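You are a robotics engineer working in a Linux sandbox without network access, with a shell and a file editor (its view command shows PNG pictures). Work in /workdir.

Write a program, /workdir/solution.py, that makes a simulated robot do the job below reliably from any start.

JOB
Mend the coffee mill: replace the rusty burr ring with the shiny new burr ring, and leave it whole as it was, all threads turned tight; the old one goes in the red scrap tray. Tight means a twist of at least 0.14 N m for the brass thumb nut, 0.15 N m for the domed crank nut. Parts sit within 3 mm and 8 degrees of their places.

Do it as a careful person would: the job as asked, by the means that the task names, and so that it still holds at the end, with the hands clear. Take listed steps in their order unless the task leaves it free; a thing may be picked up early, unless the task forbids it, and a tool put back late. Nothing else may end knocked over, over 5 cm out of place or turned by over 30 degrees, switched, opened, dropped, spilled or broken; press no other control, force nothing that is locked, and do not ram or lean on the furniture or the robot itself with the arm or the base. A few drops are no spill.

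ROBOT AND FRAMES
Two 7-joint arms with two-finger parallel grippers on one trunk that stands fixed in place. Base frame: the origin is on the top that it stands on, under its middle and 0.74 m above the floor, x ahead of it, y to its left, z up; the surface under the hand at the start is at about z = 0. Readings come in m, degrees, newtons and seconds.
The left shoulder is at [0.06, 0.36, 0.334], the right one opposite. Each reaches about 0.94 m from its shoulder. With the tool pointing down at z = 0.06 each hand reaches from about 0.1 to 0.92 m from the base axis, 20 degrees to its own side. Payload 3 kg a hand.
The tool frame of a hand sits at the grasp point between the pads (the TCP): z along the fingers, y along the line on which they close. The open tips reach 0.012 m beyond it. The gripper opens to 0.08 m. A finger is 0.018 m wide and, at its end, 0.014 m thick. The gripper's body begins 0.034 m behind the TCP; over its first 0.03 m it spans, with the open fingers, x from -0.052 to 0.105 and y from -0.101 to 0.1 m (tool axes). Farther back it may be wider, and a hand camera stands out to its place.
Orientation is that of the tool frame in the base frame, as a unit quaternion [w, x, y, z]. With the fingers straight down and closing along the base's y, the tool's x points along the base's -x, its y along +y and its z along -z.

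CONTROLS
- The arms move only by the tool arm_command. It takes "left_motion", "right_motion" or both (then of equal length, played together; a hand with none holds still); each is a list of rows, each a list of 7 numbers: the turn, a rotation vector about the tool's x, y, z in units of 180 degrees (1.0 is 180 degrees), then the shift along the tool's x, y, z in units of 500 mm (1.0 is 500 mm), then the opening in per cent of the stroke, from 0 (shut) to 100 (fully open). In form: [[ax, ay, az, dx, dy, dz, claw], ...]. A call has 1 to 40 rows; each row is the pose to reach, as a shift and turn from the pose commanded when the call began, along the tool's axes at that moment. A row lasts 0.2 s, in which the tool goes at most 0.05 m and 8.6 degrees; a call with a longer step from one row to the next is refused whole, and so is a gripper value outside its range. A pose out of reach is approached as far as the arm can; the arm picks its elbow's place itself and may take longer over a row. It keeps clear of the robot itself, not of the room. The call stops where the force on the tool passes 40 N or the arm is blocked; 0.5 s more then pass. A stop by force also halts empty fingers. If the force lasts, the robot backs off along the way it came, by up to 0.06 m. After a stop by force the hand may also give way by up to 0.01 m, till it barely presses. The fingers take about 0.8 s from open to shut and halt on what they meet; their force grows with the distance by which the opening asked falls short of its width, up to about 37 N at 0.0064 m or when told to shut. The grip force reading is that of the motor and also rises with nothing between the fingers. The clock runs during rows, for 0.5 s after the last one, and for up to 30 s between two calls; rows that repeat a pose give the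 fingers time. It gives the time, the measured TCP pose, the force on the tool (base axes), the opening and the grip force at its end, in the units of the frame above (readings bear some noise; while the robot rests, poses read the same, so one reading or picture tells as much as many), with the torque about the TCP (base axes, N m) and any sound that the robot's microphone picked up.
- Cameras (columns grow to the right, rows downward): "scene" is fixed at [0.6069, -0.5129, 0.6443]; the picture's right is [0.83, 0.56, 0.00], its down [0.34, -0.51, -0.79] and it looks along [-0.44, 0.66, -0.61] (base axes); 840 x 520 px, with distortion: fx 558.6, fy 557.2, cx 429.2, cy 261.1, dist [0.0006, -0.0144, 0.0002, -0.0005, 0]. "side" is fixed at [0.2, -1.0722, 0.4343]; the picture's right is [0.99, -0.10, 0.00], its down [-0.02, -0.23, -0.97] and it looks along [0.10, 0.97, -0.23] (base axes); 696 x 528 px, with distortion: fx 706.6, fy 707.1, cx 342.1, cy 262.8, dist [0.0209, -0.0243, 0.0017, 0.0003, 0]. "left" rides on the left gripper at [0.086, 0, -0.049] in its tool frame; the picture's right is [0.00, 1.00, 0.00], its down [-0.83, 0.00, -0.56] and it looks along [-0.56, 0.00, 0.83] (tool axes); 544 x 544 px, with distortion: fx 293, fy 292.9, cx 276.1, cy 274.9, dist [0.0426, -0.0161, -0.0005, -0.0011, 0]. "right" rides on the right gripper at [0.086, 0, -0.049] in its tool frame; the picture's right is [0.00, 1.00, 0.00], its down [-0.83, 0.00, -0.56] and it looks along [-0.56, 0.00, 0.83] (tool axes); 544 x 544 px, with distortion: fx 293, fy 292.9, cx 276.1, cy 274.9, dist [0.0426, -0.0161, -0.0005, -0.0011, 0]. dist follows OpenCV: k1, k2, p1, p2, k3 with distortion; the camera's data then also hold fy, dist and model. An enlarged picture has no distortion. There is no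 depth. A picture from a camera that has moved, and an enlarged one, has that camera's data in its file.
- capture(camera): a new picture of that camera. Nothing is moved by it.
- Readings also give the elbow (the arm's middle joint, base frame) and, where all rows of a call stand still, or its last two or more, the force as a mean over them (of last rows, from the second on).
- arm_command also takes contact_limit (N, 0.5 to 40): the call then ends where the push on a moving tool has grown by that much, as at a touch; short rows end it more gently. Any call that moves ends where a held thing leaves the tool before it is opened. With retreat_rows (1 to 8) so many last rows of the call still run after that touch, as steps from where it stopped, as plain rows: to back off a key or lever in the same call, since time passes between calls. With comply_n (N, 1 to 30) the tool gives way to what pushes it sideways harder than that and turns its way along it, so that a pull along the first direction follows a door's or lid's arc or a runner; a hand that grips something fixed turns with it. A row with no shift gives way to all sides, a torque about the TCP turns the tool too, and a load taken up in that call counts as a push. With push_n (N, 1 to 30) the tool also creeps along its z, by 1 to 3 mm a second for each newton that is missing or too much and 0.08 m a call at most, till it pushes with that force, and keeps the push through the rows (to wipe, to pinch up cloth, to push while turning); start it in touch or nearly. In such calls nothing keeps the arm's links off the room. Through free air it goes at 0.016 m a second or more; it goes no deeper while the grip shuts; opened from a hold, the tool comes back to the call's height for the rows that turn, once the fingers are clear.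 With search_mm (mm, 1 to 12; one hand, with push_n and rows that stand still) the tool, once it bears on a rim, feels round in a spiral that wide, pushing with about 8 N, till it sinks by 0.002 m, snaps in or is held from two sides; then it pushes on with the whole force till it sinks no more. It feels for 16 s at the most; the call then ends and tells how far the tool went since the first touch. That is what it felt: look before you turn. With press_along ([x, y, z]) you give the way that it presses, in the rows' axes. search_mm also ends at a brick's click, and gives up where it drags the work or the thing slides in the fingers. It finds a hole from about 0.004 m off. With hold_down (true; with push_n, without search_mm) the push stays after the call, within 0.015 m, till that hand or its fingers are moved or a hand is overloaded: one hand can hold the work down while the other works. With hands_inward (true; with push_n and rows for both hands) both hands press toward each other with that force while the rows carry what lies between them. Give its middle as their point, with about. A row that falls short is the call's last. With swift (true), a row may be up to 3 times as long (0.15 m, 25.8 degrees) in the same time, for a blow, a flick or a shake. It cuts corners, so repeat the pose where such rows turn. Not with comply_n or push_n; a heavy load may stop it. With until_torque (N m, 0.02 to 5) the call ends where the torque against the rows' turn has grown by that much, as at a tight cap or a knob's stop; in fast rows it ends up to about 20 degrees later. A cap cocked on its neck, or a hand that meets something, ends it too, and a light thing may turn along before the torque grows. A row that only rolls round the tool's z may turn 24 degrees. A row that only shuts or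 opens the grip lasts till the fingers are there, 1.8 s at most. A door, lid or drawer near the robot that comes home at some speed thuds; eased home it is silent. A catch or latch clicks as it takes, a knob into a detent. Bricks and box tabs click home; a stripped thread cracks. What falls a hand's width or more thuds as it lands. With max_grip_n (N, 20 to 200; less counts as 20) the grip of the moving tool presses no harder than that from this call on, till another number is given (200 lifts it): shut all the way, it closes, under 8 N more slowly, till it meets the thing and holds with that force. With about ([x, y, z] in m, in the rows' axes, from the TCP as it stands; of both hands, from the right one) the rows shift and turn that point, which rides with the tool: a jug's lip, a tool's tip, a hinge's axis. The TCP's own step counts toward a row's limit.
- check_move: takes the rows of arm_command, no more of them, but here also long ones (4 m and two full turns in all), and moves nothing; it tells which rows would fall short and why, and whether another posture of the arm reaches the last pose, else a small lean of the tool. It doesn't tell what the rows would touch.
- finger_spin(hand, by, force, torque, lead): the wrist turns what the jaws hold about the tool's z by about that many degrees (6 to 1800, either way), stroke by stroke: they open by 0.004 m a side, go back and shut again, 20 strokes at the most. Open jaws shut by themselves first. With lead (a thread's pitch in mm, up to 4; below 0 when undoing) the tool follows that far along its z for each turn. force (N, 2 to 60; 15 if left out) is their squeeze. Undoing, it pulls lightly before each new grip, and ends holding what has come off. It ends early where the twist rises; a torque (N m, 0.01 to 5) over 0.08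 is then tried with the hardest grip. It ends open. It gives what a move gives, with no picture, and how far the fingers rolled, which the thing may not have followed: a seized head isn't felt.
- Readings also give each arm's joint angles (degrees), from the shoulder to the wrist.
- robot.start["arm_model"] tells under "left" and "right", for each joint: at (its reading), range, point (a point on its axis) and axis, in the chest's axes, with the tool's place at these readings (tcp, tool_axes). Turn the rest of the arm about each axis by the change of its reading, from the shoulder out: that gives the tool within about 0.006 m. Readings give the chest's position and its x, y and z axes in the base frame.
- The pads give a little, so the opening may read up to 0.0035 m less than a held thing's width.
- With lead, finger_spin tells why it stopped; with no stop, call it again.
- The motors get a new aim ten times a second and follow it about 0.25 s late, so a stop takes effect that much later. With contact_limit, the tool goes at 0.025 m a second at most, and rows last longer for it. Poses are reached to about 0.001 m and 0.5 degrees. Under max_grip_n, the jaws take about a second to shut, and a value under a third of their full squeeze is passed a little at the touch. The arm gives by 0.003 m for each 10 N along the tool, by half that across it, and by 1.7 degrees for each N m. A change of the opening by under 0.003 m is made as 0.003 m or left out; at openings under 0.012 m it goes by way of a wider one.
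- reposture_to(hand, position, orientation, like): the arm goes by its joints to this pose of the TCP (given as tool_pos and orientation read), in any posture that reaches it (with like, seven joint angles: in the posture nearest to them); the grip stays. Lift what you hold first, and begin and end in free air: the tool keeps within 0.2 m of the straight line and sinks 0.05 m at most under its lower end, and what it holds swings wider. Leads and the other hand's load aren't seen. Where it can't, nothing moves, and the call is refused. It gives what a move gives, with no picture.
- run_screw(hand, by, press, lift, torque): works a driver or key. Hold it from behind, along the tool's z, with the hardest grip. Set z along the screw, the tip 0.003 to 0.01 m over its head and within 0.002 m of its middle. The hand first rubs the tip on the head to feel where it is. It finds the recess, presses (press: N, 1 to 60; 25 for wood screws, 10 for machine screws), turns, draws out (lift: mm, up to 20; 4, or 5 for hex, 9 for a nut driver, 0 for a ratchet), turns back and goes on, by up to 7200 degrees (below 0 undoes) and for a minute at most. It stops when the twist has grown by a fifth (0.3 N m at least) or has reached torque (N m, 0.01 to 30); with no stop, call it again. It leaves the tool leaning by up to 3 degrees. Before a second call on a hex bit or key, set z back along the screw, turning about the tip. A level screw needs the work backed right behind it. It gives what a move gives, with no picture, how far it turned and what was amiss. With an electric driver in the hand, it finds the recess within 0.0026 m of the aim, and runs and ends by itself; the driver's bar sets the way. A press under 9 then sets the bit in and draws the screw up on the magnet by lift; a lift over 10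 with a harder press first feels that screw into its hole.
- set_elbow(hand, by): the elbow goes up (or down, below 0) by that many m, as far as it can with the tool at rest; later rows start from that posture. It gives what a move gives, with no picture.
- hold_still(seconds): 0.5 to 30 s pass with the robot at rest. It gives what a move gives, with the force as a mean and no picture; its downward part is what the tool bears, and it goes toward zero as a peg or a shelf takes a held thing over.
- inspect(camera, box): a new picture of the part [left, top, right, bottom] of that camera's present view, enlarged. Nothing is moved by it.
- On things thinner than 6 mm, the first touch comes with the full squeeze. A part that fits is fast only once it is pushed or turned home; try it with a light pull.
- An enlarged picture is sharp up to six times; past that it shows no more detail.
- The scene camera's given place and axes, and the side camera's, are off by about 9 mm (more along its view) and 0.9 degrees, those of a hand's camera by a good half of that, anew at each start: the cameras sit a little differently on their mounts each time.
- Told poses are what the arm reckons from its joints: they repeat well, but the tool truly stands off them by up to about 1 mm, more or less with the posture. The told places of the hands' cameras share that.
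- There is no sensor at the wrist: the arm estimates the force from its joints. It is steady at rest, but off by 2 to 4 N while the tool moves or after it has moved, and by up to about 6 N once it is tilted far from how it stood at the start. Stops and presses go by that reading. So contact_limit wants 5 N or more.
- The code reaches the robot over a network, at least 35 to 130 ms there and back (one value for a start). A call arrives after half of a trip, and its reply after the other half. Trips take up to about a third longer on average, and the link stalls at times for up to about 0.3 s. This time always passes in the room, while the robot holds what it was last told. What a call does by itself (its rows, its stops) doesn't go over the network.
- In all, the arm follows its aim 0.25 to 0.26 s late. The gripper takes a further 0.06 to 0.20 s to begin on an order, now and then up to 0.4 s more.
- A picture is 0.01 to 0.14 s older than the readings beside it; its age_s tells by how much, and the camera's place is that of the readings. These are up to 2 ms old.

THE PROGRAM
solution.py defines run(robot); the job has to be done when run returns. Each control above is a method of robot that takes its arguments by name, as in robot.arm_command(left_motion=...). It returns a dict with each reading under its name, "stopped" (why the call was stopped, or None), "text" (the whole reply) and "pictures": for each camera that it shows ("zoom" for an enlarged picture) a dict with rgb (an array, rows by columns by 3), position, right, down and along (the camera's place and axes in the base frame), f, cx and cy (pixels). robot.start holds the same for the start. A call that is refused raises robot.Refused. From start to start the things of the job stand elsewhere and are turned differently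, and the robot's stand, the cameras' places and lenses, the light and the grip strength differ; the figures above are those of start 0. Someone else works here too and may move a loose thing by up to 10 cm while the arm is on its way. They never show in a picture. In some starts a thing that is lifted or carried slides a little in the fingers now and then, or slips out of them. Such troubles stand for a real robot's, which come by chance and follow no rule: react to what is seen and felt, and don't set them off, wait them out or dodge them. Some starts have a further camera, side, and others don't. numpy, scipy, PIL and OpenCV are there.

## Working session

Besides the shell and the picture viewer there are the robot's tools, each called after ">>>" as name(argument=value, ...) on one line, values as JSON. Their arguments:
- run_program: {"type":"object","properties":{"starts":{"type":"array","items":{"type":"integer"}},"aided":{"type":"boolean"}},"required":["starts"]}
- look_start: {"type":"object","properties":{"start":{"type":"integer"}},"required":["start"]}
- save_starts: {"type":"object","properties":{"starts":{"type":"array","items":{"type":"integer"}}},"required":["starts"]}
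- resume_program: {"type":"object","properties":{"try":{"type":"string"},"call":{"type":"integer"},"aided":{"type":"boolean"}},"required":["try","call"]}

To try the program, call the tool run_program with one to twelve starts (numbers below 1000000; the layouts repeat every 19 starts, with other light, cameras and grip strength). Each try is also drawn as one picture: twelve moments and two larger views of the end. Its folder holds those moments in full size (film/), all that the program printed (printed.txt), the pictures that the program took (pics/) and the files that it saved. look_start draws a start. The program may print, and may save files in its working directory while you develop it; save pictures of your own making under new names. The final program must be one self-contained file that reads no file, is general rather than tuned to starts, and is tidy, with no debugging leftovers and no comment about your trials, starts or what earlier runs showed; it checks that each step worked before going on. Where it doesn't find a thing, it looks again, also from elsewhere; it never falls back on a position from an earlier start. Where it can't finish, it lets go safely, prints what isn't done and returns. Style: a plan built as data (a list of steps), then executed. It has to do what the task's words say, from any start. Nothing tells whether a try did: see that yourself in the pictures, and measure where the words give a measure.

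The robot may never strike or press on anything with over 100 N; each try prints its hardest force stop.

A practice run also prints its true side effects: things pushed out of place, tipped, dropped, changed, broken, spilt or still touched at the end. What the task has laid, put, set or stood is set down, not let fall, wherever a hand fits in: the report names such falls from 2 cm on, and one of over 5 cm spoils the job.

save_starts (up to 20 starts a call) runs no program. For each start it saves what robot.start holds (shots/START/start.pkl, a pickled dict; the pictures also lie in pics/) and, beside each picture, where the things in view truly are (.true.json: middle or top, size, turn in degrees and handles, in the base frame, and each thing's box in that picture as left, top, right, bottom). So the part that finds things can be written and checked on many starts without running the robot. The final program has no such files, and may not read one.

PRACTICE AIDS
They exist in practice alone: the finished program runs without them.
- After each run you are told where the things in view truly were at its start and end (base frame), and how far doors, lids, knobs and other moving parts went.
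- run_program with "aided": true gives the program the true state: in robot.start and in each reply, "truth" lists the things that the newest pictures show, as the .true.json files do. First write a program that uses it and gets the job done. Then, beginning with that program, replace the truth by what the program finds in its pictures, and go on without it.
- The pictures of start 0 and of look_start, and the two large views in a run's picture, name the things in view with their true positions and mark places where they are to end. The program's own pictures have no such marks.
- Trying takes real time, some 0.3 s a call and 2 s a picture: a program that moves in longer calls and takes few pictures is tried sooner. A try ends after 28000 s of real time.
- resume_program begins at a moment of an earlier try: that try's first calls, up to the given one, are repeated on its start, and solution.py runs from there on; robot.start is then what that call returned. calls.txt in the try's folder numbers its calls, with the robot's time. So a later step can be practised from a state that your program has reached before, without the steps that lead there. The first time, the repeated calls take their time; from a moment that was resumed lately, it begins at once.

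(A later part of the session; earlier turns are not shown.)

View /tmp/m.png

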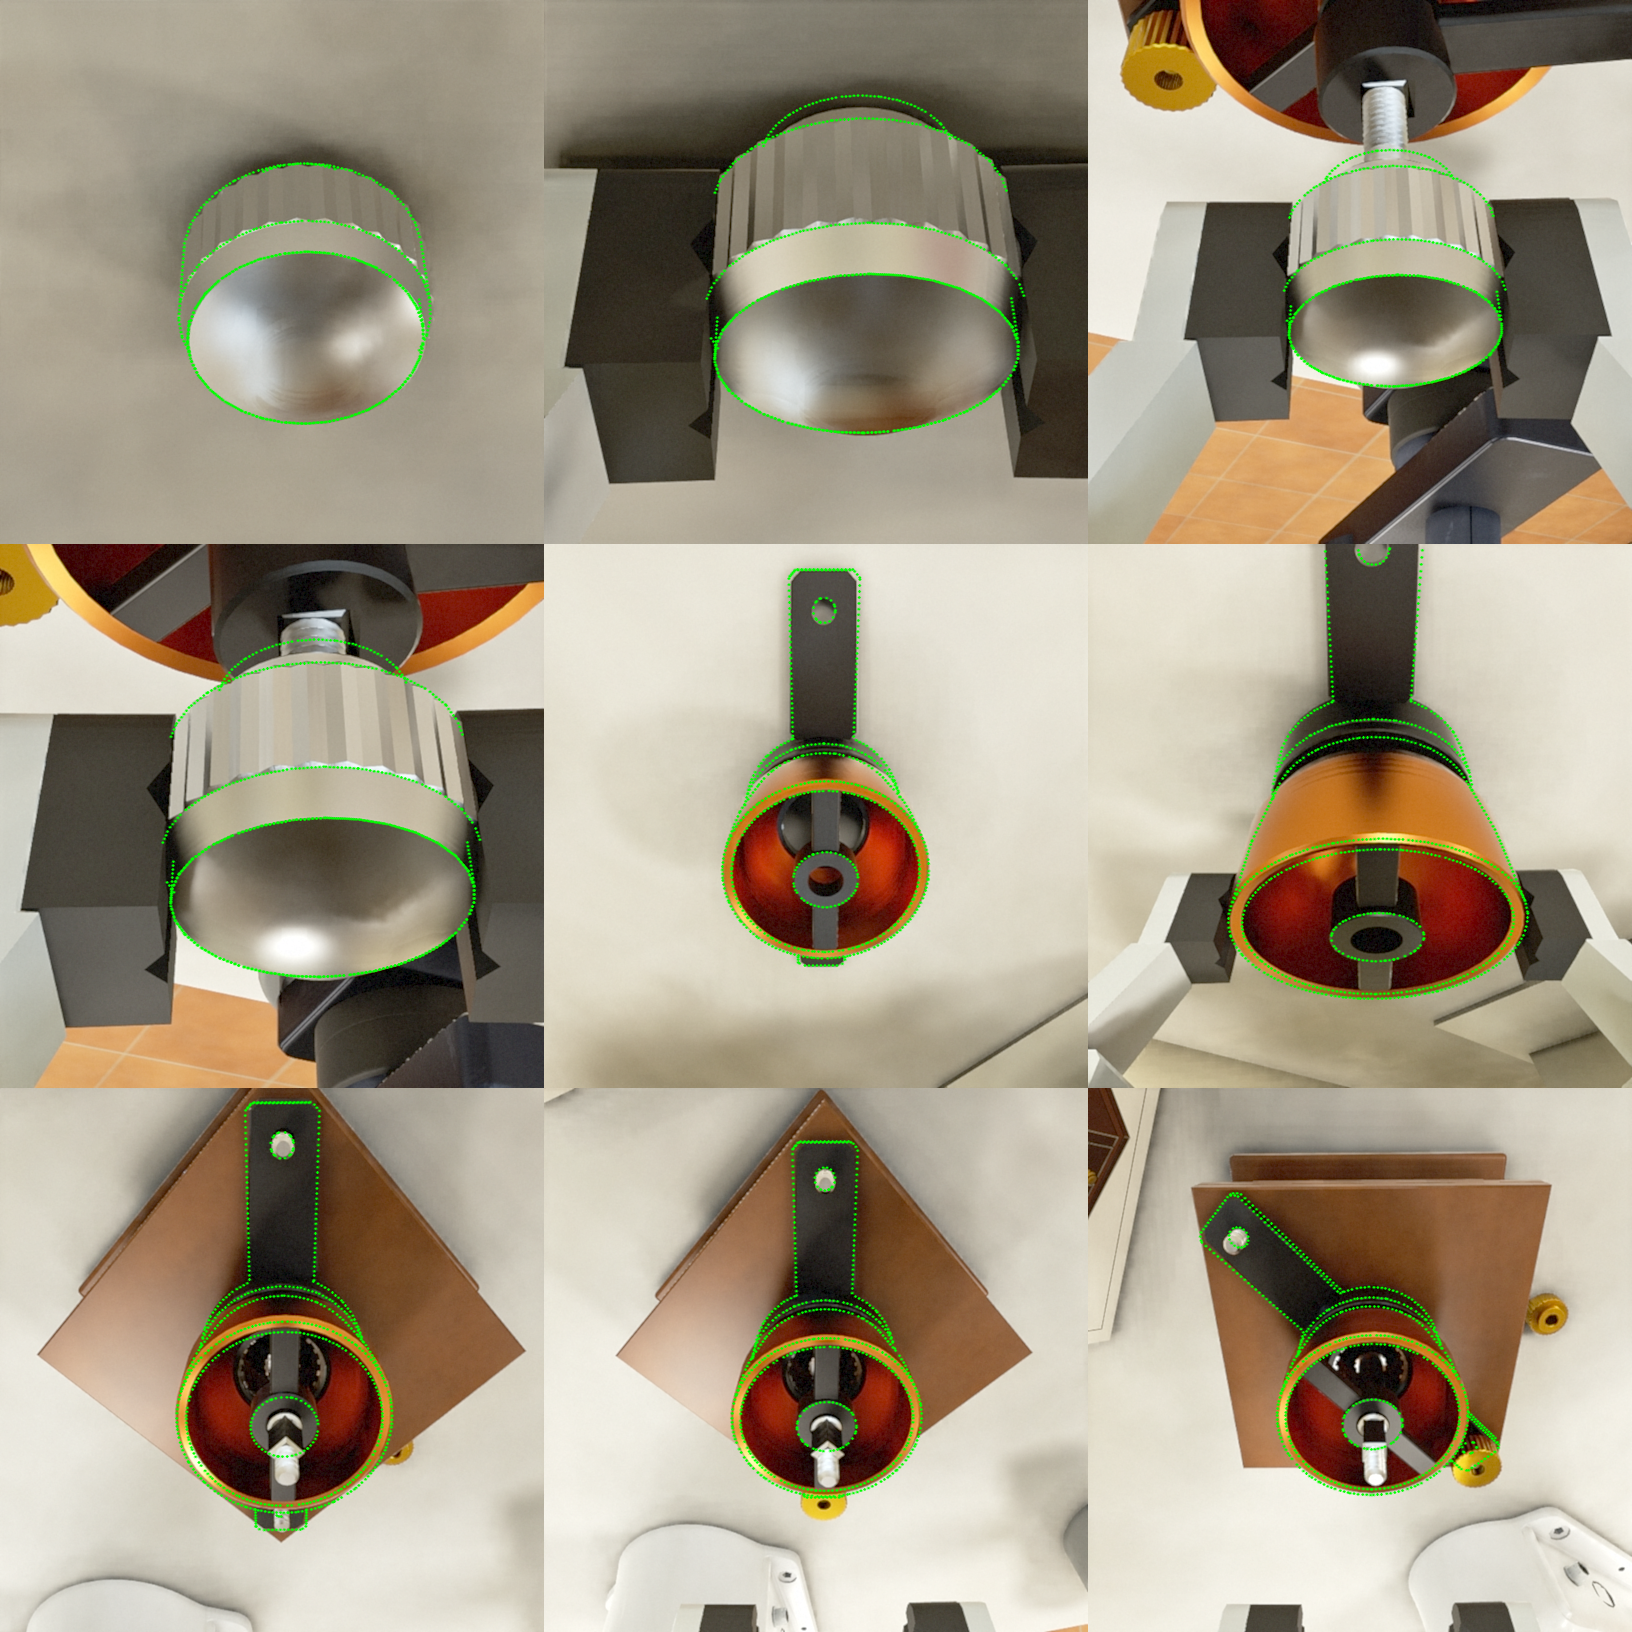

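```bash
cd /workdir; ls; ls dev runs | head -100; cat dev/a1_frames.py dev/a2_shapes.py
```

```text
__pycache__
dev
pics
runs
shots
solution.py
start0
dev:
a1_frames.py
a2_shapes.py
a3_sight.py
ana.py
lib0.py
mkx.sh
mont.py
p1_geom.py
p2_arm.py
vlib.py
x_lib.py
x_s3.py

runs:
002_start9
003_start3
004_start3
005_start3
006_start0
008_start3
009_start3
010_start3
011_start3
012_start3
013_start3
014_start3
015_start3
016_start10
016_start11
016_start12
016_start15
017_start10
017_start11
017_start12
017_start15
018_start1
019_start3
020_start3
021_start3
022_start3
023_start3
024_start3
025_start3
026_start3
027_start3
028_start3
029_start0
029_start1
029_start11
029_start2
029_start4
029_start5
029_start6
029_start7
029_start8
029_start9
"""Mend the coffee mill: strip it, swap the burr ring, build it up again and tighten the nuts."""
import cv2
import numpy as np
from scipy.spatial import ConvexHull
from scipy.spatial.transform import Rotation

# ---------------------------------------------------------------- frames

UP = np.array([0.0, 0.0, 1.0])
FINGERS_DOWN = np.diag([-1.0, 1.0, -1.0])


def vec(x, y, z=0.0):
    return np.array([x, y, z], float)


def turn(axis, degrees):
    return Rotation.from_euler(axis, degrees, degrees=True).as_matrix()


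def heading(degrees):
    return vec(np.cos(np.radians(degrees)), np.sin(np.radians(degrees)))


def bearing(v):
    return np.degrees(np.arctan2(v[1], v[0]))


def wrap(degrees, period=360.0):
    return (degrees + period / 2) % period - period / 2


def unit(v):
    return v / np.maximum(np.linalg.norm(v, axis=-1, keepdims=True), 1e-12)


def level_gap(a, b):
    return float(np.hypot(a[0] - b[0], a[1] - b[1]))


def rotvec(R):
    return Rotation.from_matrix(R).as_rotvec()


class Pose:
    """A rigid frame: origin p and axes R."""

    def __init__(self, p, R=np.eye(3)):
        self.p, self.R = np.array(p, float), np.array(R, float)

    def __matmul__(self, other):
        return Pose(self.p + self.R @ other.p, self.R @ other.R)

    def inv(self):
        return Pose(-self.R.T @ self.p, self.R.T)

    def out(self, points):
        return np.asarray(points, float) @ self.R.T + self.p

    def into(self, points):
        return (np.asarray(points, float) - self.p) @ self.R

    def shifted(self, by):
        return Pose(self.p + by, self.R)

    def raised(self, dz):
        return self.shifted(dz * UP)

    def at_height(self, z):
        return self.raised(z - self.p[2])

    def spun(self, degrees):
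        """Turned about the vertical through its own origin."""
        return Pose(self.p, turn('z', degrees) @ self.R)

    def nudged(self, twist):
        """Shifted and turned (a rotation vector) along its own axes."""
        return self @ Pose(twist[:3], Rotation.from_rotvec(twist[3:]).as_matrix())

    def toward(self, other, share):
        step = Rotation.from_rotvec(share * rotvec(self.R.T @ other.R)).as_matrix()
        return Pose(self.p + share * (other.p - self.p), self.R @ step)

    def angle_to(self, other):
        return float(np.degrees(np.linalg.norm(rotvec(self.R.T @ other.R))))

    @property
    def yaw(self):
        return bearing(self.R[:, 0])

    @property
    def tilt(self):
        return float(np.degrees(np.arccos(np.clip(self.R[2, 2], -1, 1))))


def standing(p, yaw=0.0):
    return Pose(p, turn('z', yaw))


def tool(p, yaw, tilt=0.0):
    """Fingers down, the camera looking toward yaw; a positive tilt swings the camera up over the TCP."""
    return Pose(p, turn('z', yaw) @ FINGERS_DOWN @ turn('y', tilt))


# ---------------------------------------------------------------- shapes of the things

class Shape:
    """Convex pieces (corners, planes) and the edges that a picture can show (two ends, two face normals)."""

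    def __init__(self, pieces=(), edges=()):
        self.pieces, self.edges = list(pieces), np.reshape(edges, (-1, 4, 3))

    def __add__(self, other):
        return Shape(self.pieces + other.pieces, np.concatenate([self.edges, other.edges]))

    def placed(self, pose):
        pieces = []
        for corners, planes in self.pieces:
            normals = planes[:, :3] @ pose.R.T
            pieces.append((pose.out(corners), np.c_[normals, planes[:, 3] - normals @ pose.p]))
        return Shape(pieces, np.concatenate([pose.out(self.edges[:, :2]), self.edges[:, 2:] @ pose.R.T], 1))

    def at(self, x, y, z=0.0):
        return self.placed(Pose((x, y, z)))

    def plain(self):
        """The same bulk, with no edges to match."""
        return Shape(self.pieces)

    @property
    def corners(self):
        return np.concatenate([corners for corners, _ in self.pieces])

    def distance(self, points):
        """A lower bound of the distance from each point."""
        nearest = np.full(points.shape[:-1], np.inf)
        for _, planes in self.pieces:
            nearest = np.minimum(nearest, (points @ planes[:, :3].T + planes[:, 3]).max(-1))
        return nearest

    def hides(self, points, eye):
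        hidden = np.zeros(len(points), bool)
        for _, planes in self.pieces:
            near = points @ planes[:, :3].T + planes[:, 3] + 2e-4
            rise = planes[:, :3] @ eye + planes[:, 3] - near
            crossing = -near / np.where(np.abs(rise) < 1e-9, 1e-9, rise)
            enters = np.where(rise < 0, crossing, 0).max(1, initial=0)
            hidden |= enters < np.where(rise >= 0, crossing, 1).min(1, initial=1)
        return hidden


def solid(corners):
    hull = ConvexHull(corners)
    normals = hull.equations[:, :3]
    edges = [[*hull.points[np.delete(hull.simplices[face], k)], normals[face], normals[other]]
             for face in range(len(normals)) for k, other in enumerate(hull.neighbors[face])
             if other > face and normals[face] @ normals[other] < 0.99999]
    return Shape([(hull.points[hull.vertices], np.unique(hull.equations.round(7), axis=0))], edges)


def layer(outline, z):
    return np.c_[outline, np.full(len(outline), z)]


def prism(outline, low, high):
    return solid(np.r_[layer(outline, low), layer(outline, high)])


def disc(radius, sides=32):
    return np.array([radius * heading(360 * i / sides)[:2] for i in range(sides)])


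def oblong(length, width):
    return np.array([(1, 1), (-1, 1), (-1, -1), (1, -1)]) * [length / 2, width / 2]


def lathe(*profile, sides=32):
    """A convex body of revolution from (radius, height) pairs."""
    return solid(np.concatenate([layer(disc(radius, sides), z) for radius, z in profile]))


def mark(outline, z):
    """The rim of a hole or hollow in a level face."""
    points = layer(outline, z)
    return Shape(edges=[[a, b, UP, -UP] for a, b in zip(points, np.roll(points, -1, 0))])


def mirrored(quarter):
    quarter = np.array(quarter)
    half = np.r_[quarter, quarter[::-1] * [-1, 1]]
    return np.r_[half, -half]


STUD_REACH, STUD_BEARING, PLATE_TOP = 0.068, 45.0, 0.090
STUDS = [STUD_REACH * heading(STUD_BEARING + half_turn) for half_turn in (0, 180)]

RING_OUTLINE = mirrored([(0.0228, 0.0), (0.0197, 0.0114), (0.0131, 0.018)])
RING = prism(RING_OUTLINE, 0, 0.022) + mark(disc(0.0138), 0.022)
THUMB_NUT = lathe((0.007, 0), (0.007, 0.005)) + lathe((0.0108, 0.004), (0.0108, 0.016)) + mark(disc(0.0033, 16), 0.016)
DOME_NUT = lathe((0.012, 0), (0.012, 0.014), (0.0085, 0.0175), (0.004, 0.019))
CRANK = (lathe((0.01, 0), (0.01, 0.014)) + prism(oblong(0.079, 0.012), 0, 0.004).at(0.0395, 0) +
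         lathe((0.008, 0.004), (0.012, 0.02), (0.0115, 0.033), (0.008, 0.037)).at(0.079, 0) + mark(oblong(0.008, 0.008), 0.014))
HOPPER = (prism(oblong(0.158, 0.022), 0, 0.005) + lathe((0.027, 0.005), (0.027, 0.022)) +
          lathe((0.024, 0.022), (0.032, 0.05), (0.032, 0.056), sides=48) + mark(disc(0.029, 48), 0.056) +
          mark(disc(0.004, 16), 0.005).at(STUD_REACH, 0) + mark(disc(0.004, 16), 0.005).at(-STUD_REACH, 0))
BOX = (prism(oblong(0.136, 0.136), 0, 0.008) + prism(oblong(0.116, 0.116), 0, 0.086) +
       prism(oblong(0.128, 0.128), 0.082, PLATE_TOP) + prism(oblong(0.016, 0.02), 0.023, 0.04).at(0, -0.066).plain() +
       lathe((0.005, 0.1), (0.005, 0.147), sides=16) + prism(oblong(0.007, 0.007), 0.146, 0.161) +
       lathe((0.003, 0.16), (0.003, 0.174), sides=16) +
       sum((lathe((0.003, 0.089), (0.003, 0.108), sides=16).at(*stud) for stud in STUDS), Shape()))
TRAY = prism(oblong(0.13, 0.1), 0, 0.022)


def finger_shape(width):
    """Both fingers in the tool frame."""
    pad = prism(oblong(0.018, 0.0095), -0.008, 0.012).at(0, 0.00475)
    back = prism(oblong(0.018, 0.0045), -0.008, 0.012).at(0, 0.01175)
    stem = solid(np.r_[layer(oblong(0.018, 0.008) + [0, 0.01], -0.007), layer(oblong(0.022, 0.014) + [0, 0.026], -0.04)])
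    finger = (pad + back + stem.plain()).at(0, width / 2)
    return finger + finger.placed(standing(np.zeros(3), 180))
```

```bash
cd /workdir; cat dev/a3_sight.py dev/p1_geom.py
```

```text
# ---------------------------------------------------------------- matching shapes to pictures

LENS_DIP = 34.23
NOMINAL_MOUNT = Pose((0.0861, 0, -0.0497), turn('y', -LENS_DIP) @ turn('z', 90))
MOUNT_PLAY = np.array([0.004, 0.004, 0.007, 0.01, 0.01, 0.01])
ON_TABLE = np.array([0.02, 0.02, 0, 0, 0, 0.3])


class View:
    """An undistorted picture of the hand camera, with the tool pose and the fingers at that moment."""

    def __init__(self, picture, width, mount):
        self.image = picture['rgb'].astype(np.float32)
        self.f, self.centre = picture['f'], np.array([picture['cx'], picture['cy']])
        axes = Rotation.from_matrix(np.array([picture['right'], picture['down'], picture['along']]).T).as_matrix()
        self.tool = Pose(picture['position'], axes) @ NOMINAL_MOUNT.inv()
        self.fingers, self.mount = finger_shape(width).placed(self.tool), mount
        self.soft = cv2.GaussianBlur(16 * np.sqrt(self.image + 6), (0, 0), 1.0)

    @property
    def camera(self):
        return self.tool @ self.mount

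    def pixels(self, points, camera=None):
        local = (camera or self.camera).into(points)
        return self.centre + self.f * local[..., :2] / np.maximum(local[..., 2:], 1e-3)

    def holds(self, pixels, border=3):
        return ((pixels > border) & (pixels < np.array(self.image.shape[1::-1]) - 1 - border)).all(-1)

    def outline(self, shape, others=Shape(), spacing=6.0):
        """Points along the edges of a placed shape that show here, and the directions across them in the picture."""
        eye = self.camera.p
        a, b, first, second = shape.edges.transpose(1, 0, 2)
        front = [((eye - a) * normal).sum(1) > 0 for normal in (first, second)]
        shown = (front[0] != front[1]) | (front[0] & ((first * second).sum(1) < 0.5))
        a, b = a[shown], b[shown]
        span = self.pixels(b) - self.pixels(a)
        ends = np.cumsum(np.minimum(np.linalg.norm(span, axis=1), 2000) + 1e-9)
        along = np.arange(spacing / 2, ends[-1] if len(ends) else 0, spacing)
        edge = np.searchsorted(ends, along)
        share = (ends[edge] - along) / np.diff(ends, prepend=0)[edge]
        points, across = a[edge] + share[:, None] * (b - a)[edge], unit(span[edge, ::-1] * [1, -1])
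        inside = self.holds(self.pixels(points))
        points, across = points[inside], across[inside]
        seen = ~(shape + others + self.fingers).hides(points, eye)
        return points[seen], across[seen]

    def edge_offsets(self, pixels, across, reach):
        """For each pixel: how far across the likeliest edge lies, and how sure (0 to 1) that edge is."""
        steps = np.arange(-np.ceil(reach) - 2, np.ceil(reach) + 3)
        line = pixels[:, None] + steps[:, None] * across[:, None]
        profile = 0
        for side in (-2, 0, 2):
            at = (line + side * (across[:, ::-1] * [1, -1])[:, None]).astype(np.float32)
            profile = profile + cv2.remap(self.soft, at, None, cv2.INTER_LINEAR, borderMode=cv2.BORDER_REPLICATE) / 3
        slope = np.linalg.norm(profile[:, 2:] - profile[:, :-2], axis=2) / 2
        before, here, after = slope[:, :-2], slope[:, 1:-1], slope[:, 2:]
        sure = np.where((here >= before) & (here > after), here ** 2 / (here ** 2 + 36), 0)
        rows = np.arange(len(pixels))
        best = (sure * here ** 0.3 * np.exp(-0.5 * (steps[2:-2] / (0.7 * reach)) ** 2)).argmax(1)
        before, here, after = before[rows, best], here[rows, best], after[rows, best]
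        return steps[2:-2][best] + 0.5 * (after - before) / np.maximum(2 * here - before - after, 1e-6), sure[rows, best]


def match(views, shape, pose, freedom, reach, others=Shape(), mount_play=np.zeros(6)):
    """Moves a shape (and, given mount_play, the camera on the hand) till its edges lie on those of the pictures.

    freedom is the expected error of the pose along and about its own axes, reach how far off (m) an edge may be at
    first. Gives the pose and the share of the shape's edges that the pictures bear out.
    """
    spread, mount = np.r_[freedom, mount_play], views[0].mount
    free, state, support = np.flatnonzero(spread), np.zeros(12), 0.0
    for gap in np.r_[np.geomspace(reach, 0.0006, 7), 0.0005, 0.0005]:
        now = pose.nudged(state[:6])
        slopes, misses, weights, borne = [], [], [], []
        for view in views:
            view.mount = mount.nudged(state[6:])
            targets = [(shape.placed(now), True)] + [(view.fingers, False)] * bool(mount_play.any())
            for target, loose in targets:
                points, across = view.outline(target, others)
                if not len(points):
                    continue
                pixels = view.pixels(points)
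                span = max(2.5, gap * view.f / np.median(np.linalg.norm(points - view.camera.p, axis=1)))
                offset, sure = view.edge_offsets(pixels, across, span)
                columns = []
                for trial in state + 1e-5 * np.eye(12)[free]:
                    moved = pose.nudged(trial[:6]).out(now.into(points)) if loose else points
                    columns.append(((view.pixels(moved, view.tool @ mount.nudged(trial[6:])) - pixels) * across).sum(1) / 1e-5)
                slopes.append(np.transpose(columns) / span)
                misses.append(offset / span)
                weights.append(sure)
                borne.extend(sure * (np.abs(offset) < 0.6 * span) if loose else [])
        if len(borne) < 12:
            return now, 0.0
        slopes, misses, weights, step = np.concatenate(slopes), np.concatenate(misses), np.concatenate(weights), np.zeros(len(free))
        for _ in range(4):
            weighted = slopes.T * weights / (1 + ((misses - slopes @ step) / 0.35) ** 2)
            step = np.linalg.solve(weighted @ slopes + np.diag(spread[free] ** -2.0),
                                   weighted @ misses - state[free] / spread[free] ** 2)
        state[free] += step
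        support = float(np.mean(borne))
    for view in views:
        view.mount = mount.nudged(state[6:])
    return pose.nudged(state[:6]), support
"""Mend the coffee mill: strip it, swap the burr ring, build it up again and tighten the nuts."""
import cv2
import numpy as np
from scipy.spatial.transform import Rotation

# ---------------------------------------------------------------- frames

UP = np.array([0.0, 0.0, 1.0])
FINGERS_DOWN = np.diag([-1.0, 1.0, -1.0])


def vec(x, y, z=0.0):
    return np.array([x, y, z], float)


def turn(axis, degrees):
    return Rotation.from_euler(axis, degrees, degrees=True).as_matrix()


def heading(degrees):
    return vec(np.cos(np.radians(degrees)), np.sin(np.radians(degrees)))


def bearing(v):
    return np.degrees(np.arctan2(v[1], v[0]))


def wrap(degrees, period=360.0):
    return (degrees + period / 2) % period - period / 2


def unit(v):
    return v / np.maximum(np.linalg.norm(v, axis=-1, keepdims=True), 1e-12)


def level_gap(a, b):
    return float(np.hypot(a[0] - b[0], a[1] - b[1]))


def rotvec(R):
    return Rotation.from_matrix(R).as_rotvec()


class Pose:
    """A rigid frame: origin p and axes R."""

    def __init__(self, p, R=np.eye(3)):
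        self.p, self.R = np.array(p, float), np.array(R, float)

    def __matmul__(self, other):
        return Pose(self.p + self.R @ other.p, self.R @ other.R)

    def inv(self):
        return Pose(-self.R.T @ self.p, self.R.T)

    def out(self, points):
        return np.asarray(points, float) @ self.R.T + self.p

    def into(self, points):
        return (np.asarray(points, float) - self.p) @ self.R

    def shifted(self, by):
        return Pose(self.p + by, self.R)

    def raised(self, dz):
        return self.shifted(dz * UP)

    def at_height(self, z):
        return self.raised(z - self.p[2])

    def spun(self, degrees):
        """Turned about the vertical through its own origin."""
        return Pose(self.p, turn('z', degrees) @ self.R)

    def toward(self, other, share):
        step = Rotation.from_rotvec(share * rotvec(self.R.T @ other.R)).as_matrix()
        return Pose(self.p + share * (other.p - self.p), self.R @ step)

    def angle_to(self, other):
        return float(np.degrees(np.linalg.norm(rotvec(self.R.T @ other.R))))

    @property
    def yaw(self):
        return bearing(self.R[:, 0])

    @property
    def tilt(self):
        return float(np.degrees(np.arccos(np.clip(self.R[2, 2], -1, 1))))


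def standing(p, yaw=0.0):
    return Pose(p, turn('z', yaw))


def tool(p, yaw, tilt=0.0):
    """Fingers down, the camera looking toward yaw; a positive tilt swings the camera up over the TCP."""
    return Pose(p, turn('z', yaw) @ FINGERS_DOWN @ turn('y', tilt))


# ---------------------------------------------------------------- arm kinematics and clearance

class Chain:
    """Forward and inverse kinematics of one arm, for many postures at once."""

    def __init__(self, start, side):
        model = start['arm_model'][side]
        chest = Pose(start['chest position'], np.array(start['chest axes']).T)
        self.at, self.limits = np.radians(model['at']), np.radians(model['range'])
        self.points, self.axes = chest.out(model['point']), unit(np.array(model['axis']) @ chest.R.T)
        self.tcp = chest @ Pose(model['tcp'], Rotation.from_matrix(np.array(model['tool_axes']).T).as_matrix())
        self.shoulder = self.points[0]

    def forward(self, Q):
        R, t = np.tile(np.eye(3), (len(Q), 1, 1)), np.zeros((len(Q), 3))
        points, axes = [], []
        for i, (point, axis) in enumerate(zip(self.points, self.axes)):
            points.append(R @ point + t)
            axes.append(R @ axis)
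            K, a = np.cross(np.eye(3), axis), (Q[:, i] - self.at[i])[:, None, None]
            R = R @ (np.eye(3) + np.sin(a) * K + (1 - np.cos(a)) * (K @ K))
            t = points[-1] - R @ point
        return R @ self.tcp.p + t, R @ self.tcp.R, np.stack(points, 1), np.stack(axes, 1)

    def solve(self, goal, Q, rounds=25):
        """Postures near Q that reach the goal, and which of them do."""
        for _ in range(rounds):
            p, R, points, axes = self.forward(Q)
            error = np.c_[goal.p - p, 0.3 * rotvec(goal.R @ R.transpose(0, 2, 1))]
            reached = np.linalg.norm(error, axis=1) < 5e-4
            if reached.all():
                break
            J = np.concatenate([np.cross(axes, p[:, None] - points), 0.3 * axes], 2)
            step = (J @ np.linalg.solve(J.transpose(0, 2, 1) @ J + 1e-4 * np.eye(6), error[..., None]))[..., 0]
            step *= np.minimum(1, 0.5 / (np.abs(step).max(1, keepdims=True) + 1e-9))
            Q = np.clip(Q + step, self.limits[:, 0], self.limits[:, 1])
        return Q, reached

    def seeds(self, goal):
        """Elbow-up postures with several swivels, wrist bends and rolls, as starts for solve."""
        facing = np.radians(bearing(goal.p - self.shoulder)) * np.sign(self.axes[0][2])
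        return np.array([[facing - s, 0.3, s, 2.1, w, 0.7, r] for s in (-0.7, 0.0, 0.5, 1.0)
                         for w in (-1.6, 0.0, 1.6) for r in (-2.9, -0.8, 1.3)])

    def slack(self, Q):
        """Degrees left to the nearest joint limit."""
        return np.degrees(np.minimum(Q - self.limits[:, 0], self.limits[:, 1] - Q).min(1))

    def balls(self, Q):
        """Centres of the balls (radii LINK_RADII) that stand for the links from the upper arm to the wrist."""
        p, R, points, axes = self.forward(Q)
        shoulder, upper, elbow, wrist = points[:, 0], points[:, 2], points[:, 3], points[:, 4]
        back = -R[:, :, 2]
        bend = elbow + unit(np.cross(axes[:, 3], axes[:, 4])) * 0.0825
        bend = wrist + axes[:, 4] * ((bend - wrist) * axes[:, 4]).sum(1, keepdims=True)
        return np.stack([0.5 * (shoulder + upper), upper, elbow, bend, 0.67 * bend + 0.33 * wrist,
                         0.33 * bend + 0.67 * wrist, wrist, p + 0.24 * back, p + 0.19 * back, p + 0.14 * back], 1)


LINK_RADII = np.array([0.07, 0.08, 0.1, 0.075, 0.065, 0.075, 0.085, 0.055, 0.055, 0.048])


def hand_balls(width):
    """Centres (tool frame) and radii of the balls that stand for the gripper and its camera."""
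    balls = [(0, y, z, 0.023) for y in np.linspace(-0.08, 0.08, 9) for z in (-0.055, -0.085)]
    balls += [(0.091, 0, -0.064, 0.021), (0.06, 0, -0.085, 0.01), (-0.04, 0, -0.058, 0.018), (-0.04, 0, -0.074, 0.018)]
    balls += [(0, -0.065, -0.127, 0.03), (0, 0.07, -0.118, 0.02)]
    for s in (-1, 1):
        balls += [(0, s * (width / 2 + 0.007), 0.002, 0.01), (0, s * (width / 2 + 0.016), -0.022, 0.012)]
    balls = np.array(balls)
    return balls[:, :3], balls[:, 3]


def box_distance(points, pose, low, high):
    local = pose.into(points)
    d = np.maximum(np.array(low) - local, local - np.array(high))
    return np.linalg.norm(np.maximum(d, 0), axis=-1) + np.minimum(d.max(-1), 0)


def post_distance(points, foot, radius, height):
    across = np.hypot(points[..., 0] - foot[0], points[..., 1] - foot[1]) - radius
    above = points[..., 2] - height
    return np.hypot(np.maximum(across, 0), np.maximum(above, 0)) + np.minimum(np.maximum(across, above), 0)


def rod_distance(points, a, b, radius):
    share = np.clip((points - a) @ (b - a) / ((b - a) @ (b - a)), 0, 1)
    return np.linalg.norm(points - a - share[..., None] * (b - a), axis=-1) - radius


def trunk_distance(points):
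    """Distance to the robot's head mast and its foot."""
    return np.minimum.reduce([post_distance(points, (0, 0), 0.046, 0.1),
                              box_distance(points, Pose((0, 0, 0)), (-0.09, -0.025, 0.085), (0.072, 0.025, 0.118)),
                              rod_distance(points, vec(0, 0, 0.1), vec(-0.16, 0, 1.0), 0.02)])


def pedestal_distance(points, shoulder):
    """Distance to the foot and the upright first link of an arm."""
    foot = Pose(shoulder * [1, 1, 0])
    return np.minimum.reduce([post_distance(points, shoulder, 0.065, 0.4), post_distance(points, shoulder, 0.08, 0.1),
                              box_distance(points, foot, (-0.16, -0.095, 0), (0.0, 0.095, 0.08)),
                              np.linalg.norm(points - shoulder, axis=-1) - 0.105])


LEAFLET_HALF_WIDTH, LEAFLET_DEPTH, LEAFLET_HEIGHT = 0.21, 0.193, 0.265


def leaflet_distance(points, pose):
    """Distance to the leaning leaflet; its frame lies on the middle of its lower edge, with y pointing behind it."""
    local = pose.into(points)
    face = local @ unit(vec(0, -LEAFLET_HEIGHT, LEAFLET_DEPTH))
    block = box_distance(points, pose, (-LEAFLET_HALF_WIDTH, 0, 0), (LEAFLET_HALF_WIDTH, LEAFLET_DEPTH, LEAFLET_HEIGHT))
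    return np.maximum(face - 0.003, block)
```

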